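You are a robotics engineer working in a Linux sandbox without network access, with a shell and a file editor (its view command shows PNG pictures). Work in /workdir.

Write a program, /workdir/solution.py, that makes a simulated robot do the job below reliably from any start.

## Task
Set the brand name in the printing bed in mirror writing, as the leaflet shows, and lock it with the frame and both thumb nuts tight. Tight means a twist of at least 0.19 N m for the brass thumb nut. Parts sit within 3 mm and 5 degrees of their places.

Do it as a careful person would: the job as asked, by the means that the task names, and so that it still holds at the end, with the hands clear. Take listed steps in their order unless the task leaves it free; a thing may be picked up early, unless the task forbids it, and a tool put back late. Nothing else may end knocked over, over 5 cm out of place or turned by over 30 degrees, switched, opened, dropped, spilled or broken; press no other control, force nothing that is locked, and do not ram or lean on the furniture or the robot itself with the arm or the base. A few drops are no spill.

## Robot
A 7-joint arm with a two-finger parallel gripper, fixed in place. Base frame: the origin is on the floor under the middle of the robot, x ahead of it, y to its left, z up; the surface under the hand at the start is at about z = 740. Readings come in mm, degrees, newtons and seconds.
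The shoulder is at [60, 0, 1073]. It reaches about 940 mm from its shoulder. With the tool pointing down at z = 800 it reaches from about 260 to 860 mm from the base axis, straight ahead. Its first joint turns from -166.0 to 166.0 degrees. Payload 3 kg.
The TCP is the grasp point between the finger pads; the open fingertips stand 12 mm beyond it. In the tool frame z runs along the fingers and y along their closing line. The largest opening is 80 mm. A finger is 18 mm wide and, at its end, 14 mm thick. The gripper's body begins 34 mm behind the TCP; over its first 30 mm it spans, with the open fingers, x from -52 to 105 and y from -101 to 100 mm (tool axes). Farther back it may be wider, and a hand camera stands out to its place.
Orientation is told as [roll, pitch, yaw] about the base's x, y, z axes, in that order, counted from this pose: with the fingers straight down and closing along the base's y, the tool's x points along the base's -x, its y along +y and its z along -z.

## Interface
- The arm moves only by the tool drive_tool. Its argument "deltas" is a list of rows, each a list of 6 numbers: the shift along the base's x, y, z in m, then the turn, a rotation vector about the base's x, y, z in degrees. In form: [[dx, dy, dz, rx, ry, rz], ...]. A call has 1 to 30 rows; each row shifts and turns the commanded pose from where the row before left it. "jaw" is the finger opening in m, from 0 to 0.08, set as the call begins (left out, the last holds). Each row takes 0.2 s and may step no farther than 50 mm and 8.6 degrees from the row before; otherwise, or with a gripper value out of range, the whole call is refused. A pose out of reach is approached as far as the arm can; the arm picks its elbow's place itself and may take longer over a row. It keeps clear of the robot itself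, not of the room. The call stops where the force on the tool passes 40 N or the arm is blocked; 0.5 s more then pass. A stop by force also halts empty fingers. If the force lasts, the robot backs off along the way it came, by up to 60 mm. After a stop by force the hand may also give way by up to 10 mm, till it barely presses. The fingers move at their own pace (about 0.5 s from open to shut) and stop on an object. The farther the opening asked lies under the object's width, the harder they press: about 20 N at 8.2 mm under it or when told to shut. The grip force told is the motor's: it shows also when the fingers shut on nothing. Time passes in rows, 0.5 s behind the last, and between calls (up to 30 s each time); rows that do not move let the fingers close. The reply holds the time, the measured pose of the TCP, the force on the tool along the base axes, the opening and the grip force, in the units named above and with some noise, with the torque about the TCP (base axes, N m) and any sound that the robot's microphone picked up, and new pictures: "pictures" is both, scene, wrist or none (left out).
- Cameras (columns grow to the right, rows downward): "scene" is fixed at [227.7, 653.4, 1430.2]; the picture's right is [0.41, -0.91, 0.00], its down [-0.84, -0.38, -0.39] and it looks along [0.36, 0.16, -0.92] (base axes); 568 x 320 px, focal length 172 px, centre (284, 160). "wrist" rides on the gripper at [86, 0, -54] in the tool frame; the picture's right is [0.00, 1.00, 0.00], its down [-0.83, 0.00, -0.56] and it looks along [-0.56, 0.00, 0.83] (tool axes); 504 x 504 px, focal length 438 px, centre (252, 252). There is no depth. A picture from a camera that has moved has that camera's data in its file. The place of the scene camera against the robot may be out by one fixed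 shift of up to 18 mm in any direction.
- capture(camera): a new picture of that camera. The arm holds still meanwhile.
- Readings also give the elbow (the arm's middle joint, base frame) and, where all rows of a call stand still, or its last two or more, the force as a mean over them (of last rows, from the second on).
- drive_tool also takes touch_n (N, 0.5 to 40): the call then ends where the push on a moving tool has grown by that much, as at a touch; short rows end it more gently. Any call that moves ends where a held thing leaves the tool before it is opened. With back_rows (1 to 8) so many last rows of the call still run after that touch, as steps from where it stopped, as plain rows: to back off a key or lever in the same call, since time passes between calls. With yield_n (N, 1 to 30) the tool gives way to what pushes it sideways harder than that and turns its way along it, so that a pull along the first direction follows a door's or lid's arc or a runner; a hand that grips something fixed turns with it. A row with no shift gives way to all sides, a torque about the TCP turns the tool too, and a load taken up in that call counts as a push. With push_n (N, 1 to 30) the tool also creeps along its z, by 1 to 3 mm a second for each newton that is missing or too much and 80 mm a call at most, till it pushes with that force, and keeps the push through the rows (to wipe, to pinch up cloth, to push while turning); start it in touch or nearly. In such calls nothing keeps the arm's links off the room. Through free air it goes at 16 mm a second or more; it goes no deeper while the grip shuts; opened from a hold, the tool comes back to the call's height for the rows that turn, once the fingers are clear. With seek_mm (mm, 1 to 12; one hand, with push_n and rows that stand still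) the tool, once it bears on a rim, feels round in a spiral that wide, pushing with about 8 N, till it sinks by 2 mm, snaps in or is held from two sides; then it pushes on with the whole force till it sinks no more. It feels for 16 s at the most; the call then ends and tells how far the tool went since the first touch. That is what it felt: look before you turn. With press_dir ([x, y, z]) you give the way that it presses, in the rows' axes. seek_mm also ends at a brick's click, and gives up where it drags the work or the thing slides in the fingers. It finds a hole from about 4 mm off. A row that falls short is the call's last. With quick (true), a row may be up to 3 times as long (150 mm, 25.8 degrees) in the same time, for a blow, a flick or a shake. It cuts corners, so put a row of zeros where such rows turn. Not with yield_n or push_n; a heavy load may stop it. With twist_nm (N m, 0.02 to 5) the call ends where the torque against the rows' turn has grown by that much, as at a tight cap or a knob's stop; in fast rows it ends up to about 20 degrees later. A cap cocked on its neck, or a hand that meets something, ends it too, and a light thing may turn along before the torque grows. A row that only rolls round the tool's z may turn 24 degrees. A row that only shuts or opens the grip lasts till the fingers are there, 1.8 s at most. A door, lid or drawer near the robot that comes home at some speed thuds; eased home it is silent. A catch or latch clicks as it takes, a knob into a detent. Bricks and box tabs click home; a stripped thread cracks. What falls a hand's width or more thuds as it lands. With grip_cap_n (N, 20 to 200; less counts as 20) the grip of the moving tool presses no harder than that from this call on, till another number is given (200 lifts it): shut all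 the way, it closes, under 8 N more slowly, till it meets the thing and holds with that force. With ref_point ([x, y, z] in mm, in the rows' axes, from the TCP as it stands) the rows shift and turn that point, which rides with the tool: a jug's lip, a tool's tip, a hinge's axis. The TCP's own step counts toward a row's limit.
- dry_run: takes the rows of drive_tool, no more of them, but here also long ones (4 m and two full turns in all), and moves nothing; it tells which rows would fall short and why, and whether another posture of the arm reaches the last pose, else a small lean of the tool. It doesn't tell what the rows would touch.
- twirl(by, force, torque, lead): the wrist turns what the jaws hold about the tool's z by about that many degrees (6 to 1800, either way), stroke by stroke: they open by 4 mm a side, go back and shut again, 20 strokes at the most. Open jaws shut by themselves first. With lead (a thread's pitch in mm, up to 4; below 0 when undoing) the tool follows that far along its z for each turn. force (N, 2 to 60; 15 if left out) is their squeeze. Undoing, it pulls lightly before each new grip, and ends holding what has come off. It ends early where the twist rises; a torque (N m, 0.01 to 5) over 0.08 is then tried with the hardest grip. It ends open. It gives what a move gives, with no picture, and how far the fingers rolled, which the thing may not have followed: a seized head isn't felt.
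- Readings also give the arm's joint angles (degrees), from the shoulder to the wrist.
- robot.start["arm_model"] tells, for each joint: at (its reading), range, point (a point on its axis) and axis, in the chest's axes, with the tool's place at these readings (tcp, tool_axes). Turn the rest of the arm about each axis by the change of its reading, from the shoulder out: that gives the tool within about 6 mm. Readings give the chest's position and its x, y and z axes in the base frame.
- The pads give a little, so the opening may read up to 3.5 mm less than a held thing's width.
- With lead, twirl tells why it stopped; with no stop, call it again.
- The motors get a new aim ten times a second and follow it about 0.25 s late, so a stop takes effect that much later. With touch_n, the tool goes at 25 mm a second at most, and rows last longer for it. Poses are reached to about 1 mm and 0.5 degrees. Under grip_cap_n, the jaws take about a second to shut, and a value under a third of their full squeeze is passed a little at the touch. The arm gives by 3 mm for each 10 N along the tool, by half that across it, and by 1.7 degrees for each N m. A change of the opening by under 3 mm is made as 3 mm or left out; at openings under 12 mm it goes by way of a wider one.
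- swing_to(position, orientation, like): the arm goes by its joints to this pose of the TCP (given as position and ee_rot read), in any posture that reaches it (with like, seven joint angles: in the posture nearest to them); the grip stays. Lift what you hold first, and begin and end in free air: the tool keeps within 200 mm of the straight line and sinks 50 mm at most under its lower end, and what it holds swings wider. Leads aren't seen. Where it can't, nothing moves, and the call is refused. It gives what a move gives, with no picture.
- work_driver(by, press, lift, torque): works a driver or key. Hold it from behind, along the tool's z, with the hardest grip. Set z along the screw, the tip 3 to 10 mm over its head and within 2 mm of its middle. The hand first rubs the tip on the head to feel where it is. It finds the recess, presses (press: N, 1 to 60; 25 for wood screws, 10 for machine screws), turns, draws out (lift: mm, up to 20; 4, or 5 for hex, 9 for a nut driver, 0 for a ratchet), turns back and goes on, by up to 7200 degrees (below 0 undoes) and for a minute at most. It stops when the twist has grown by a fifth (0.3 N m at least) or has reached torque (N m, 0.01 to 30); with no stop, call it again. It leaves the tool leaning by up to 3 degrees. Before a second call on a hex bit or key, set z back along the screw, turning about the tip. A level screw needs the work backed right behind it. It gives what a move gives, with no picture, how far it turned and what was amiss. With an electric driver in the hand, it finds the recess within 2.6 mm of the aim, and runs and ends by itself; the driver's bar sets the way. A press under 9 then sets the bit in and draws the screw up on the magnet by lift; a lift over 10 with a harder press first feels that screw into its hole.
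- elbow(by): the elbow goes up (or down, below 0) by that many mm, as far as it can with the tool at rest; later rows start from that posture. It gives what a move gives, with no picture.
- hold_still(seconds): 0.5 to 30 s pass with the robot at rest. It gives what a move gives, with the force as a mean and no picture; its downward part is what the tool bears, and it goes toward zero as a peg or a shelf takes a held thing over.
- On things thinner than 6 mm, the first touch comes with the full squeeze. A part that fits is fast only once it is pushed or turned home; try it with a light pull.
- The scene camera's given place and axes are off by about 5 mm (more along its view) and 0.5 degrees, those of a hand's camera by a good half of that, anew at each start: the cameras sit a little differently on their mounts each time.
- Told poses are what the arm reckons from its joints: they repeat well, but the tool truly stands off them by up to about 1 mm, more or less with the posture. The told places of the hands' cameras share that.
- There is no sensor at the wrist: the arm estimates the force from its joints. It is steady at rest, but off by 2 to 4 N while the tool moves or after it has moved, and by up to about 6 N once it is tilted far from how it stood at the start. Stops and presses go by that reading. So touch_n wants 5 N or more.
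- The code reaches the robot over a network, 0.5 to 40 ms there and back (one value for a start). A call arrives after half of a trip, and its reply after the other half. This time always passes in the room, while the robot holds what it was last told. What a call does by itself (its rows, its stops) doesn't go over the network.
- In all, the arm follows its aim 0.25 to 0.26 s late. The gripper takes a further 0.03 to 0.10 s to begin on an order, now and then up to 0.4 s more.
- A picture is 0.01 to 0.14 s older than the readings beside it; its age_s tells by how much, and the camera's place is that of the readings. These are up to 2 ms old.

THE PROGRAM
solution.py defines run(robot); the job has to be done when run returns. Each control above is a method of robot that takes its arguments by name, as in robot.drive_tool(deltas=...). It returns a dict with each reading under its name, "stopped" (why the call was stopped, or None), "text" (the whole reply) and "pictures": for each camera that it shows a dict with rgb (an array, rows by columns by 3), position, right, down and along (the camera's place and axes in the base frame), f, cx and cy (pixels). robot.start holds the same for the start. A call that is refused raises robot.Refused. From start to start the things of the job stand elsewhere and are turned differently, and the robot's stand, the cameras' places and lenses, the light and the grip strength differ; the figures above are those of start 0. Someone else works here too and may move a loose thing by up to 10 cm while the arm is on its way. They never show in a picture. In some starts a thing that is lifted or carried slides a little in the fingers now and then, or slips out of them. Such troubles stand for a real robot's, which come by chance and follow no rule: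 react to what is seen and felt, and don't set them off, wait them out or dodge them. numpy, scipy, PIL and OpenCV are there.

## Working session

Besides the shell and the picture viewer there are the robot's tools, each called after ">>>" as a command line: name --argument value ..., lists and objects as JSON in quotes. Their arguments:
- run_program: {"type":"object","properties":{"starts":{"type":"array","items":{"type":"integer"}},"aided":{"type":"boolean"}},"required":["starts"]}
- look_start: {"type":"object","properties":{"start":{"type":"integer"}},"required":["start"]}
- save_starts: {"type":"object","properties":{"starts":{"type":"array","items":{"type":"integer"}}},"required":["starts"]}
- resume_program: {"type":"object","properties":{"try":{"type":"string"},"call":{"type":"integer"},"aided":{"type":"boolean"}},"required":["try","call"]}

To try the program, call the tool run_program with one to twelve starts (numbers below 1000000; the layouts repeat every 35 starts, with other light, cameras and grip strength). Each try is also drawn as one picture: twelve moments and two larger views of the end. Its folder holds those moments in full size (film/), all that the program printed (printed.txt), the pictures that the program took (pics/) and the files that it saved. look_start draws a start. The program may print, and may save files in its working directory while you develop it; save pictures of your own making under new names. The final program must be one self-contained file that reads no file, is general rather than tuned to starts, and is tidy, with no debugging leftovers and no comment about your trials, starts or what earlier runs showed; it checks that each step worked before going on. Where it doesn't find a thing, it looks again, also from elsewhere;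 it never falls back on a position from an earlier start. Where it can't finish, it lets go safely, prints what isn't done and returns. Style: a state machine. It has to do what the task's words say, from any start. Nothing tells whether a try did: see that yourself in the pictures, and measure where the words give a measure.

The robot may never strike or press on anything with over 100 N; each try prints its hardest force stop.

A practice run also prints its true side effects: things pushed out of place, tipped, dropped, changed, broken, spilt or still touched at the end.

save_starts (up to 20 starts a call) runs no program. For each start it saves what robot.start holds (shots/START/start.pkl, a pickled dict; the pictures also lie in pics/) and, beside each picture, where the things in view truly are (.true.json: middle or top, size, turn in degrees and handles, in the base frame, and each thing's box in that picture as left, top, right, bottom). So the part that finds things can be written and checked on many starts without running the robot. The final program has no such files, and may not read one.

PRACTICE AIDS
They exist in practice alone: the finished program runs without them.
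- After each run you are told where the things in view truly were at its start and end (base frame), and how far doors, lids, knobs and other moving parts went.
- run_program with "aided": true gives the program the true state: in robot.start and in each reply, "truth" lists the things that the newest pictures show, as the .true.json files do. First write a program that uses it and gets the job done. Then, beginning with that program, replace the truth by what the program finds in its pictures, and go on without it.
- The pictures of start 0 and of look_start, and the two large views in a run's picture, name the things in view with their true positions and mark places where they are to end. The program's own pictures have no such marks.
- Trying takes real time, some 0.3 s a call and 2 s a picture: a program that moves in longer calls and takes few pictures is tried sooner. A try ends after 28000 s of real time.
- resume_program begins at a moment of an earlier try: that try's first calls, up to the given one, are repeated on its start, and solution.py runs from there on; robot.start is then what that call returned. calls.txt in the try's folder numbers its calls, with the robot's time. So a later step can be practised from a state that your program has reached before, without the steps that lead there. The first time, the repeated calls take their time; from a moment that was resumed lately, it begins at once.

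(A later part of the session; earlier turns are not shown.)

View /workdir/v/a.png

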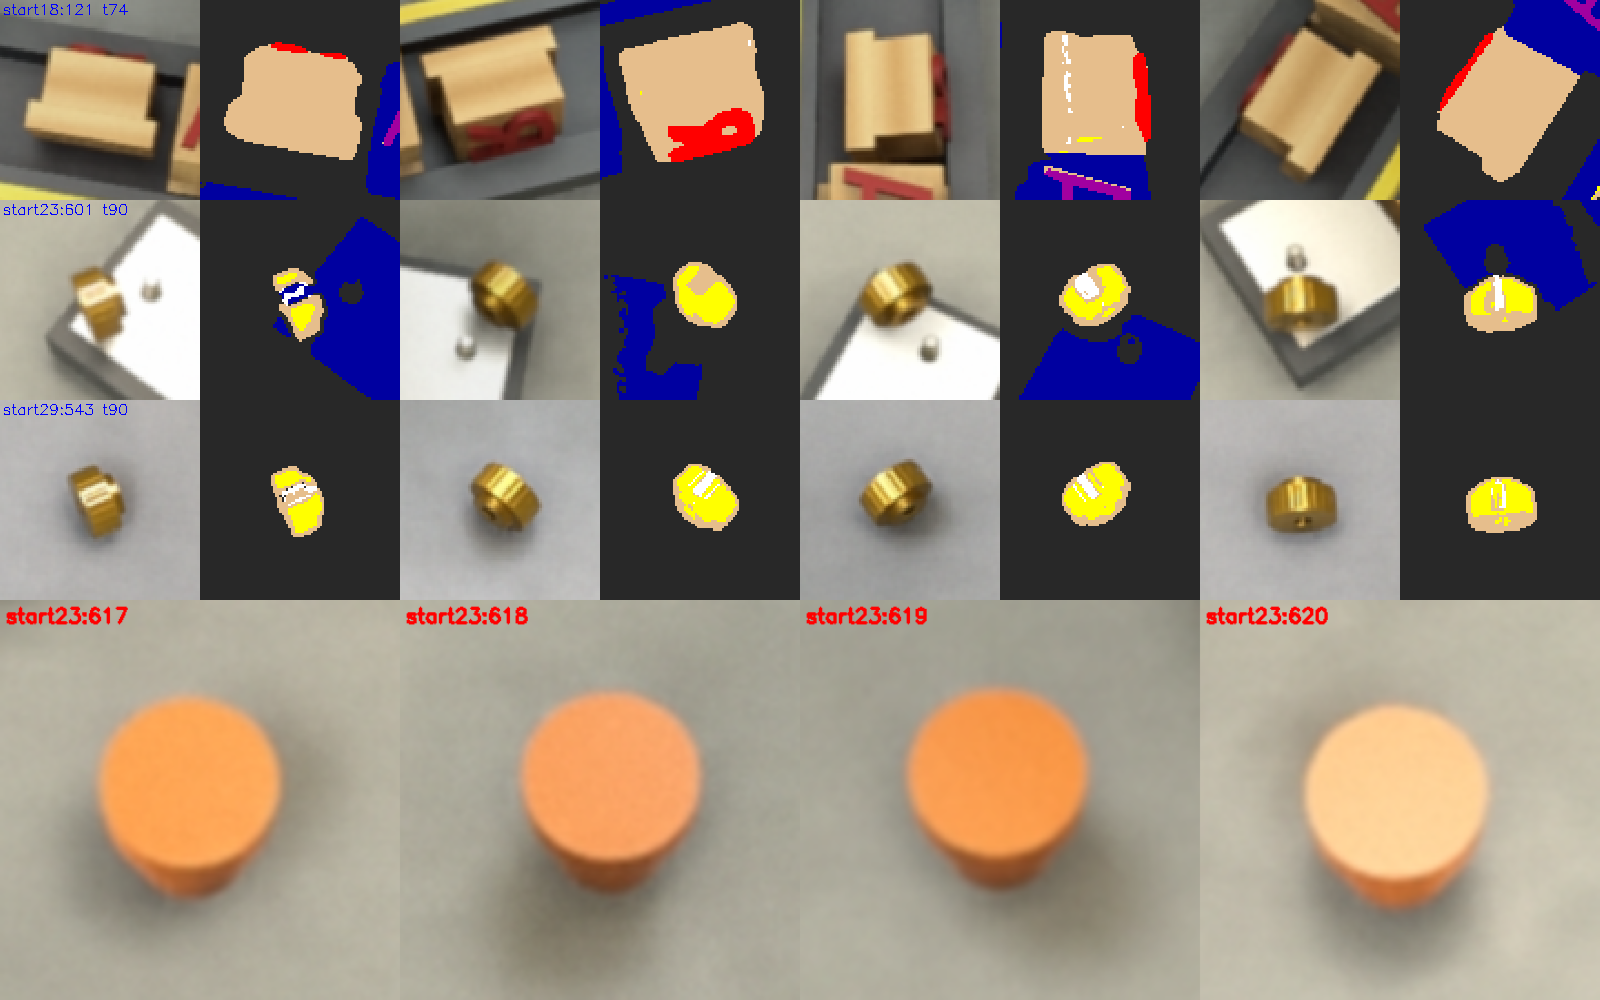

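```bash
cd /workdir && wc -l src/*.py && cat build.sh
```

```text
  319 src/p1_shapes.py
  209 src/p2_vision.py
  314 src/p3_find.py
  172 src/p4_arm.py
  398 src/p5_scene.py
  507 src/p6_job.py
 1919 total
#!/bin/bash
cd /workdir; cat src/p*.py > main.py
if [ "$1" = clean ]; then cp main.py solution.py; else cat main.py dbg/log.py ${1:+dbg/$1.py} > solution.py; fi
python3 -m py_compile solution.py
```

```bash
cd /workdir && cat src/p1_shapes.py src/p2_vision.py
```

```text
"""Sets the brand name in the printing bed in mirror writing and locks it with frame and nuts.

Lengths are in mm, angles in degrees, and a pose is a 4 x 4 matrix in the base frame.

The hand frame lies in the TCP. Its z points from the fingers up to the wrist, its y along the
closing line and its x away from the wrist camera. The frame of a part lies in the middle of its
underside. The bed's y points away from its yellow strip, and a letter's y to the letter's head.
"""
import contextlib
import enum
import itertools
from collections import Counter, namedtuple

import cv2
import numpy as np
from numpy.linalg import inv, norm
from scipy.spatial.transform import Rotation


# ---------------------------------------------------------------------------------------------
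# Geometry
# ---------------------------------------------------------------------------------------------

UP = np.array([0.0, 0.0, 1.0])


def pose(x=0.0, y=0.0, z=0.0, yaw=0.0, pitch=0.0, roll=0.0):
    matrix = np.eye(4)
    matrix[:3, :3] = Rotation.from_euler("xyz", [roll, pitch, yaw], degrees=True).as_matrix()
    matrix[:3, 3] = x, y, z
    return matrix


def nudge(step):
    """The pose of a small shift (three numbers) and turn (three more)."""
    matrix = np.eye(4)
    matrix[:3, :3] = Rotation.from_rotvec(step[3:6], degrees=True).as_matrix()
    matrix[:3, 3] = step[:3]
    return matrix


def apply(matrix, points):
    return np.asarray(points, float) @ matrix[:3, :3].T + matrix[:3, 3]


def raised(matrix, by):
    return pose(z=by) @ matrix


def unit(vectors):
    return vectors / (norm(vectors, axis=-1, keepdims=True) + 1e-12)


def wrap(angle):
    return (angle + 180.0) % 360.0 - 180.0


def yaw_of(matrix):
    return np.degrees(np.arctan2(matrix[1, 0], matrix[0, 0]))


def tilt_of(matrix):
    return np.degrees(np.arccos(np.clip(matrix[2, 2], -1.0, 1.0)))


def turn_between(first, second):
    return Rotation.from_matrix(second[:3, :3] @ first[:3, :3].T).as_rotvec(degrees=True)


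def step_between(first, second):
    """The nudge that takes the first pose to the second, in the first one's axes."""
    change = inv(first) @ second
    return np.r_[change[:3, 3], turn_between(np.eye(4), change)]


def apart(first, second):
    """The level distance between two poses."""
    return norm(first[:2, 3] - second[:2, 3])


def rectangle(half_x, half_y, x=0.0, y=0.0):
    return [(x - half_x, y - half_y), (x + half_x, y - half_y),
            (x + half_x, y + half_y), (x - half_x, y + half_y)]


def arc(x, y, radius, first, last, count):
    angles = np.radians(np.linspace(first, last, count))
    return list(zip(x + radius * np.cos(angles), y + radius * np.sin(angles)))


def circle(radius, x=0.0, count=24):
    return arc(x, 0.0, radius, 0, 360, count + 1)[:-1]


def mirrored(right_half):
    return right_half + [(-x, y) for x, y in reversed(right_half) if x]


def box(half_x, half_y, bottom, top, x=0.0, y=0.0):
    return np.array([(x - half_x, y - half_y, bottom), (x + half_x, y + half_y, top)])


def bounds(points):
    return np.array([np.min(points, 0), np.max(points, 0)])


def corners(boxes):
    return np.array([corner for low_high in boxes for corner in itertools.product(*low_high.T)])


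def hidden_by(boxes, points, eye):
    """Which points the boxes hide from the eye."""
    hidden = np.zeros(len(points), bool)
    rays = eye - points + 1e-9
    for low, high in boxes:
        ends = np.stack([low + 0.1 - points, high - 0.1 - points]) / rays
        enter, leave = ends.min(0).max(1), ends.max(0).min(1)
        hidden |= (enter < leave) & (leave > 0)
    return hidden


# ---------------------------------------------------------------------------------------------
# The parts of the kit
# ---------------------------------------------------------------------------------------------

BRAND = "MARLICOT"              # in the leaflet's order, from the bed's +x end on
SYMMETRIC = "IO"                # these read the same when turned half round
WIDTH = dict(M=30.0, A=25.8, R=22.9, L=20.0, I=12.6, C=21.9, O=24.4, T=21.0)
FOOT_LENGTH, FOOT_TOP = 44.0, 10.5
BODY_LENGTH, BODY_TOP, GLYPH_TOP = 36.0, 29.2, 32.0

BED_LENGTH, BED_WIDTH, BED_UNDERSIDE, BED_TOP = 304.0, 72.0, 2.5, 22.0
POCKET_LENGTH, POCKET_WIDTH, POCKET_FLOOR = 182.4, 45.6, 12.0
STRIP_LENGTH, STRIP_WIDTH = 80.0, 6.0
STUD_X, STUD_TOP, THREAD_PITCH = 130.0, 38.0, 1.0

FRAME_LENGTH, FRAME_WIDTH, FRAME_THICKNESS = 292.0, 56.0, 5.0
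WINDOW_LENGTH, WINDOW_WIDTH, HOLE_RADIUS = 184.4, 38.6, 3.7
FRAME_SEAT = POCKET_FLOOR + FOOT_TOP

NUT_RADIUS, NUT_BORE, NUT_COLLAR, NUT_HEIGHT = 12.5, 3.2, 3.4, 14.0
COLLAR_RADIUS = 8.0
NUT_SEAT = FRAME_SEAT + FRAME_THICKNESS
NUT_START = STUD_TOP - 5.2      # a nut slips this far down its stud before the thread takes

LEAFLET_WIDTH, LEAFLET_LENGTH, LEAFLET_LEAN, LEAFLET_DEPTH = 420.0, 301.0, 30.0, 195.0

# The mirrored letters as seen from above; outlines run anticlockwise and holes clockwise.
GLYPHS = dict(
    M=[mirrored([(0.85, -10.4), (8.5, 4.4), (8.5, -14), (13.05, -14), (13.05, 14), (8.25, 14),
                 (0, -1.9)])],
    A=[mirrored([(4.7, -8.3), (6.3, -14), (10.9, -14), (3.7, 14)]),
       [(0, 9.6), (3.55, -3.7), (-3.55, -3.7)]],
    R=[[(4.85, -14), (9.5, -14), (9.5, 14)] + arc(-0.9, 5.5, 8.55, 90, 250, 9)
       + [(-9.3, -14), (-4.3, -14), (1.4, -3.05), (4.85, -3.05)],
       [(4.85, 9.4), (4.85, 1.6)] + arc(-0.9, 5.5, 3.9, 270, 90, 7)],
    L=[[(-8, -14), (8, -14), (8, 14), (3.4, 14), (3.4, -9.4), (-8, -9.4)]],
    I=[rectangle(2.3, 14)],
    C=[arc(-0.15, -4.9, 9.05, -164, 0, 10) + arc(-0.15, 4.9, 9.05, 0, 164, 10)
       + arc(-0.15, 4.9, 4.4, 164, 0, 8) + arc(-0.15, -4.9, 4.4, 0, -164, 8)],
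    O=[arc(0, 3.8, 10.2, 0, 180, 11) + arc(0, -3.8, 10.2, 180, 360, 11),
       arc(0, -3.8, 5.6, 360, 180, 9) + arc(0, 3.8, 5.6, 180, 0, 9)],
    T=[mirrored([(2.3, -14), (2.3, 9.4), (8.5, 9.4), (8.5, 14)])],
)

# The step in colour that is met on crossing an edge outward.
ANY = np.zeros(3)
BRIGHTER = np.array([1.0, 1.0, 1.0]) / np.sqrt(3)
LESS_RED = np.array([-1.0, 2.0, -1.0]) / np.sqrt(6)
LESS_YELLOW = np.array([-1.0, -1.0, 2.0]) / np.sqrt(6)
LESS_WARM = np.array([-1.0, 0.0, 1.0]) / np.sqrt(2)


class Prism:
    """An upright prism, told by the edges that a camera sees of it.

    The colour steps are those of its top edge where the wall under it is hidden (rim) or seen
    (crease), of the lower edge of a seen wall (base) and of its upright outline (side). An edge
    with the step None is not used.
    """

    def __init__(self, outline, bottom, top, spacing, rim=None, crease=None, base=None, side=None):
        self.outline = np.array(outline, float)
        self.bottom, self.top, self.spacing = bottom, top, spacing
        self.rim, self.crease, self.base, self.side = rim, crease, base, side
        runs = np.roll(self.outline, -1, 0) - self.outline
        lengths = norm(runs, axis=1)
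        self.normals = np.c_[runs[:, 1], -runs[:, 0]] / lengths[:, None]
        counts = np.maximum(1, (lengths / spacing).astype(int))
        self.wall = np.repeat(np.arange(len(runs)), counts)
        shares = np.concatenate([(np.arange(count) + 0.5) / count for count in counts])
        self.points = self.outline[self.wall] + runs[self.wall] * shares[:, None]

    def edges(self, eye):
        """Rows of point, direction and colour step; outward is to the direction's right."""
        offset = ((eye[:2] - self.outline) * self.normals).sum(1)
        normals = self.normals[self.wall]
        directions = np.c_[-normals[:, 1], normals[:, 0], np.zeros(len(normals))]
        seen = offset[self.wall] > 0
        reach = norm(np.c_[self.points, np.full(len(seen), self.top)] - eye, axis=1)
        plain = offset[self.wall] * (self.top - self.bottom) / reach ** 2 > 0.006
        rows = [np.empty((0, 9))]
        for step, chosen, z in ((self.rim, ~seen, self.top), (self.crease, plain, self.top),
                                (self.base, seen if self.crease is None else plain, self.bottom)):
            if step is not None:
                rows.append(np.c_[self.points, np.full(len(seen), z), directions,
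                                  np.tile(step, (len(seen), 1))][chosen])
        if self.side is not None:
            heights = np.arange(self.bottom + 1.0, self.top - 0.5, self.spacing)
            for corner, before, after in zip(self.outline, np.roll(offset, 1) > 0, offset > 0):
                if before != after:
                    rows.append([[*corner, z, 0, 0, 1 if before else -1, *self.side]
                                 for z in heights])
        return np.vstack(rows)


class Shape:
    """Prisms that give a thing's edges, boxes that give its bulk, and boxes that hide edges.

    Its solids are the corners of the convex pieces that make up its silhouette, and its balance
    is its centre of mass. Seen from below, it shows the prisms of its underside, if it has such;
    those are told in a frame that is turned over about x.
    """

    def __init__(self, prisms, boxes, screens=(), solids=None, glyph=(), balance=0.0, underside=()):
        self.prisms, self.boxes, self.screens, self.glyph = prisms, boxes, screens, glyph
        self.balance, self.underside = balance * UP, underside
        self.solids = solids or [corners([part]) for part in boxes]
        self.outline = np.vstack([np.empty((0, 3)), *self.solids, *glyph])

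    def edges(self, eye):
        if self.underside and eye[2] < 0:
            over = np.array([1, -1, -1, 1, -1, -1, 1, 1, 1])
            return np.vstack([prism.edges(eye * over[:3]) for prism in self.underside]) * over
        rows = np.vstack([prism.edges(eye) for prism in self.prisms])
        return rows[~hidden_by(self.screens, rows[:, :3], eye)]

    def behind(self, screens):
        """The same shape with further boxes that may hide its edges."""
        return Shape(self.prisms, self.boxes, [*self.screens, *screens])


def extruded(outline, *levels):
    return np.array([(x, y, z) for z in levels for x, y in outline])


def glyph_prisms(letter):
    return [Prism(loop, BODY_TOP, GLYPH_TOP, 0.7, rim=LESS_RED, base=LESS_RED)
            for loop in GLYPHS[letter]]


def block_shape(letter):
    half = WIDTH[letter] / 2
    wood = dict(spacing=1.0, rim=LESS_WARM, side=LESS_WARM)
    foot, body = box(half, FOOT_LENGTH / 2, 0, FOOT_TOP), box(half, BODY_LENGTH / 2, 0, BODY_TOP)
    return Shape([Prism(rectangle(half, FOOT_LENGTH / 2), 0, FOOT_TOP, base=LESS_WARM, **wood),
                  Prism(rectangle(half, BODY_LENGTH / 2), FOOT_TOP, BODY_TOP, **wood),
                  *glyph_prisms(letter)],
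                 [foot, box(half, BODY_LENGTH / 2, 0, GLYPH_TOP)], [foot, body],
                 [corners([foot]), corners([body])],
                 [extruded(loop, z) for z in (BODY_TOP, GLYPH_TOP) for loop in GLYPHS[letter]],
                 balance=14.0)


def bed_shape():
    half_x, half_y = BED_LENGTH / 2, BED_WIDTH / 2
    pocket = rectangle(POCKET_LENGTH / 2, POCKET_WIDTH / 2)[::-1]
    strip = rectangle(STRIP_LENGTH / 2, STRIP_WIDTH / 2, y=STRIP_WIDTH / 2 - half_y)
    rail = (BED_WIDTH - POCKET_WIDTH) / 4
    end = (BED_LENGTH - POCKET_LENGTH) / 4
    walls = [box(half_x, rail, 0, BED_TOP, y=side * (half_y - rail)) for side in (-1, 1)]
    walls += [box(end, half_y, 0, BED_TOP, x=side * (half_x - end)) for side in (-1, 1)]
    studs = [box(4, 4, 0, STUD_TOP, x=side * STUD_X) for side in (-1, 1)]
    return Shape([Prism(rectangle(half_x, half_y), BED_UNDERSIDE, BED_TOP, 2.5,
                        rim=BRIGHTER, crease=-BRIGHTER),
                  Prism(pocket, POCKET_FLOOR, BED_TOP, 2.5, crease=-BRIGHTER, base=BRIGHTER),
                  Prism(strip, BED_TOP, BED_TOP, 1.5, rim=LESS_YELLOW, base=LESS_YELLOW)],
                 [box(half_x, half_y, 0, POCKET_FLOOR), *walls, *studs], walls)


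def frame_shape():
    half_x, half_y = FRAME_LENGTH / 2, FRAME_WIDTH / 2
    window = rectangle(WINDOW_LENGTH / 2, WINDOW_WIDTH / 2)[::-1]
    holes = [circle(HOLE_RADIUS, side * STUD_X, 16)[::-1] for side in (-1, 1)]
    return Shape([Prism(loop, 0, FRAME_THICKNESS, 2.0, rim=ANY, crease=ANY, base=ANY)
                  for loop in (rectangle(half_x, half_y), window)]
                 + [Prism(loop, 0, FRAME_THICKNESS, 0.7, rim=-BRIGHTER) for loop in holes],
                 [box(half_x, half_y, 0, FRAME_THICKNESS)], balance=FRAME_THICKNESS / 2)


def leaflet_shape():
    """The printed sheet, in a frame whose y runs up the sheet from its lower edge."""
    sheet = rectangle(LEAFLET_WIDTH / 2, LEAFLET_LENGTH / 2, y=LEAFLET_LENGTH / 2)
    return Shape([Prism(sheet, 0, 0, 5.0, rim=-BRIGHTER, base=-BRIGHTER)],
                 [box(LEAFLET_WIDTH / 2, LEAFLET_LENGTH / 2, -3, 0, y=LEAFLET_LENGTH / 2)])


def nut_shape():
    def prisms(bottom, top, face):
        return [Prism(circle(NUT_RADIUS, count=36), bottom, top, 1.0, rim=ANY, crease=ANY, base=ANY),
                Prism(circle(NUT_BORE, count=16)[::-1], face - NUT_HEIGHT, face - 0.5, 0.5,
                      rim=-BRIGHTER, crease=-BRIGHTER)]

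    return Shape(prisms(NUT_COLLAR, NUT_HEIGHT, NUT_HEIGHT),
                 [box(NUT_RADIUS, NUT_RADIUS, 0, NUT_HEIGHT)],
                 solids=[extruded(circle(NUT_RADIUS, count=12), NUT_COLLAR, NUT_HEIGHT),
                         extruded(circle(COLLAR_RADIUS, count=12), 0, NUT_COLLAR)],
                 balance=8.2, underside=prisms(-NUT_HEIGHT, -NUT_COLLAR, 0.0))


NUTS = ("first nut", "second nut")
BED, LEAFLET, NUT = bed_shape(), leaflet_shape(), nut_shape()
STRIP = Shape([], [box(STRIP_LENGTH / 2, STRIP_WIDTH / 2, BED_TOP, BED_TOP,
                       y=(STRIP_WIDTH - BED_WIDTH) / 2)])
SHAPES = {**{letter: block_shape(letter) for letter in BRAND}, "frame": frame_shape(),
          **{nut: NUT for nut in NUTS}}
FACES = {letter: Shape(glyph_prisms(letter), []) for letter in BRAND}


# ---------------------------------------------------------------------------------------------
# Pictures and fitting shapes to them
# ---------------------------------------------------------------------------------------------

FINGER_TIP, FINGER_HALF_WIDTH, FINGER_THICKNESS = 12.0, 9.0, 14.0

Fit = namedtuple("Fit", "pose matched shown")   # shares of the edges: matched, and in view


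def hand_pose(reading):
    return pose(*reading["position"], *reading["ee_rot"][::-1])


def finger_boxes(opening, margin=0.0):
    """Each finger as its slim end and two steps of its thicker root."""
    steps = ((FINGER_THICKNESS, -FINGER_TIP, 8.0), (20.0, 8.0, 20.0), (27.0, 20.0, 34.0))
    return [box(FINGER_HALF_WIDTH + margin, thickness / 2 + margin, bottom, top,
                y=side * (opening + thickness) / 2)
            for side in (-1, 1) for thickness, bottom, top in steps]


class Camera:
    """The wrist camera; its mount is its pose in the hand frame."""

    def __init__(self, reading):
        picture = reading["pictures"]["wrist"]
        eye = np.eye(4)
        axes = np.array([picture["right"], picture["down"], picture["along"]], float).T
        eye[:3, :3] = Rotation.from_matrix(axes).as_matrix()
        eye[:3, 3] = picture["position"]
        self.told_mount = self.mount = inv(hand_pose(reading)) @ eye
        self.focal = picture["f"]
        self.centre = np.array([picture["cx"], picture["cy"]]) - 0.5

    def project(self, points):
        return self.focal * points[..., :2] / np.maximum(points[..., 2:], 1.0) + self.centre


class View:
    """A wrist picture with the hand's pose, and which of its pixels the hand leaves open."""

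    def __init__(self, reading, camera, held_corners=None):
        self.camera = camera
        self.hand = hand_pose(reading)
        self.rgb = cv2.GaussianBlur(reading["pictures"]["wrist"]["rgb"].astype(np.float32),
                                    (0, 0), 0.7)
        self.whole = np.zeros(self.rgb.shape[:2], np.uint8)
        self.whole[3:-3, 3:-3] = 1
        self.open = self.whole.copy()
        for finger in finger_boxes(reading["grip_width"], margin=2.0):
            self.cover(self.open, corners([finger + [[0, 0, -2], [0, 0, 0]]]))
        if held_corners is not None:
            self.cover(self.open, held_corners)

    def cover(self, mask, points_in_hand):
        pixels = self.camera.project(apply(inv(self.camera.mount), points_in_hand))
        cv2.fillConvexPoly(mask, cv2.convexHull(np.round(pixels).astype(np.int32)), 0)

    def cover_thing(self, mask, shape, place, margin):
        for part in shape.boxes:
            self.cover(mask, apply(inv(self.hand) @ place, corners([part + [[-margin], [margin]]])))

    @property
    def eye(self):
        return self.hand @ self.camera.mount

    def project(self, points):
        return self.camera.project(apply(inv(self.eye), points))

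    def cast(self, pixels, z):
        """Where the rays of these pixels meet the level z."""
        flat = (np.asarray(pixels, float) - self.camera.centre) / self.camera.focal
        rays = np.concatenate([flat, np.ones_like(flat[..., :1])], -1) @ self.eye[:3, :3].T
        return self.eye[:3, 3] + rays * (z - self.eye[2, 3]) / np.minimum(rays[..., 2:], -0.05)

    def shows(self, points):
        return sample(self.open, self.project(points), cv2.INTER_NEAREST) > 0


def sample(image, pixels, how=cv2.INTER_LINEAR):
    """The image's values at these pixels; zero outside of it."""
    flat = np.asarray(pixels, np.float32).reshape(-1, 2)
    padded = np.zeros((len(flat) // 1024 + 1, 1024, 2), np.float32)
    padded.reshape(-1, 2)[:len(flat)] = np.clip(flat, -10, 10000)
    values = cv2.remap(image, padded, None, how).reshape(-1, *image.shape[2:])
    return values[:len(flat)].reshape(np.shape(pixels)[:-1] + image.shape[2:])


def projected_edges(view, shape, in_camera, mask):
    """The shape's edges that are in view: points, pixels, outward normals and colour steps."""
    rows = shape.edges(inv(in_camera)[:3, 3])
    pixels = view.camera.project(apply(in_camera, rows[:, :3]))
    ahead = view.camera.project(apply(in_camera, rows[:, :3] + 0.1 * rows[:, 3:6])) - pixels
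    normals = unit(np.c_[-ahead[:, 1], ahead[:, 0]])
    shown = sample(mask, pixels, cv2.INTER_NEAREST) > 0
    return (rows[shown, :3], pixels[shown], normals[shown], rows[shown, 6:],
            shown.sum() / max(len(rows), 1))


def edge_strengths(view, pixels, normals, steps, offsets):
    """How plainly the picture shows each edge's colour step at these offsets along its normal."""
    along = np.c_[-normals[:, 1], normals[:, 0]]
    line = pixels[:, None] + offsets[None, :, None] * normals[:, None]
    change = sum(side * sample(view.rgb, line + (0.6 * side * normals + k * along)[:, None])
                 for side in (-1, 1) for k in (-1.2, 0, 1.2)) / 3.6
    return np.where(steps.any(1)[:, None], (change * steps[:, None]).sum(-1), norm(change, axis=-1))


def match_edges(view, shape, in_camera, radius, mask):
    """Seeks each edge point within the radius: points, found pixels, normals, and the counts."""
    points, pixels, normals, steps, shown = projected_edges(view, shape, in_camera, mask)
    offsets = np.arange(-radius - 0.5, radius + 0.75, 0.5)
    strength = edge_strengths(view, pixels, normals, steps, offsets)
    before, here, after = strength[:, :-2], strength[:, 1:-1], strength[:, 2:]
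    merit = np.where((here >= before) & (here > after) & (here > 2.5), np.sqrt(np.abs(here)), 0)
    best = np.argmax(merit * np.exp(-(offsets[1:-1] / radius) ** 2), 1)
    each = np.arange(len(best)), best
    found = merit[each] > 0
    bend = np.minimum(before[each] - 2 * here[each] + after[each], -1e-6)
    offset = offsets[1:-1][best] + 0.25 * (before[each] - after[each]) / bend
    targets = pixels + normals * offset[:, None]
    return points[found], targets[found], normals[found], len(points), shown


def align(views, shape, placing, spread, radii, held=False, start=None):
    """Adjusts the numbers that placing(numbers, view) turns into the shape's pose in the camera.

    spread is how far each number may be expected from zero. Gives the numbers, the share of the
    edges in view that the pictures bear out, and the largest share of edges in any view.
    """
    spread = np.asarray(spread, float)
    numbers = np.zeros(len(spread)) if start is None else np.array(start, float)
    free = np.flatnonzero(spread)

    def misses(values):
        return np.concatenate([
            ((view.camera.project(apply(placing(values, view), points)) - targets) * normals).sum(1)
            for view, (points, targets, normals, _, _) in zip(views, matches)])

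    for radius in radii:
        matches = [match_edges(view, shape, placing(numbers, view), radius,
                               view.whole if held else view.open) for view in views]
        miss = misses(numbers)
        slopes = np.array([(misses(numbers + 0.01 * change) - miss) / 0.01
                           for change in np.eye(len(spread))[free]]).T
        step = np.zeros(len(free))
        for scale in (radius / 2, radius / 3, radius / 4, radius / 5, radius / 5):
            weights = 0.3 / (1 + ((miss + slopes @ step) / scale) ** 2)
            step = -np.linalg.solve(
                slopes.T @ (slopes * weights[:, None]) + np.diag(spread[free] ** -2),
                slopes.T @ (weights * miss) + numbers[free] / spread[free] ** 2)
        numbers[free] += step
    sought = sum(match[3] for match in matches)
    matched = (np.abs(misses(numbers)) < 1.0).sum() / max(sought, 1)
    return numbers, matched, max(match[4] for match in matches)


def fit(views, shape, guess, spread, radii=(8, 5, 3, 2, 2)):
    """Refines a thing's pose; spread is the doubt about its shift and turn, in its own axes."""
    numbers, matched, shown = align(
        views, shape, lambda step, view: inv(view.eye) @ guess @ nudge(step), spread, radii)
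    return Fit(guess @ nudge(numbers), matched, shown)


def fit_held(view, shape, guess, spread):
    """Refines the pose of a held thing; the pose and the spread are in the hand frame."""
    numbers, matched, shown = align(
        [view], shape, lambda step, _: inv(view.camera.mount) @ nudge(step) @ guess, spread,
        (16, 10, 6, 4, 2, 2), held=True)
    return Fit(nudge(numbers) @ guess, matched, shown)


def calibrate(views, bed, height_spread):
    """Refines the camera's mount together with the bed's pose, from views of several sides."""
    camera = views[0].camera
    start = np.r_[np.zeros(6), step_between(camera.told_mount, camera.mount)]

    def placing(numbers, view):
        return inv(view.hand @ camera.told_mount @ nudge(numbers[6:])) @ bed @ nudge(numbers[:6])

    spread = (6, 6, height_spread, 0, 0, 2, 3, 3, 5, 0.3, 0.3, 0.3)
    numbers, matched, shown = align(views, BED, placing, spread, (12, 8, 5, 3, 2, 2), start=start)
    camera.mount = camera.told_mount @ nudge(numbers[6:])
    return Fit(bed @ nudge(numbers[:6]), matched, shown)


def edge_score(views, shape, guess, slack):
    """How well the pictures show the shape's edges within slack pixels of a rough pose."""
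    scores = [[0.0] * 20]
    for view in views:
        _, pixels, normals, steps, _ = projected_edges(view, shape, inv(view.eye) @ guess, view.open)
        strength = edge_strengths(view, pixels, normals, steps, np.arange(-slack, slack + 0.5))
        scores.append(np.clip(strength.max(1) / 10.0, 0, 1))
    return np.concatenate(scores).mean()


def blobs(mask, least):
    """The pixels of each connected patch of the mask that has at least so many."""
    count, labels, stats, _ = cv2.connectedComponentsWithStats(mask.astype(np.uint8))
    return [np.argwhere(labels == k)[:, ::-1] for k in range(1, count) if stats[k, 4] >= least]


def whole_blobs(mask, view, least):
    """Those blobs that are cut off neither by the picture's border nor by the hand."""
    inner = cv2.erode(view.open, np.ones((3, 3)))
    return [pixels for pixels in blobs(mask & (view.open > 0), least)
            if inner[pixels[:, 1], pixels[:, 0]].all()]
```

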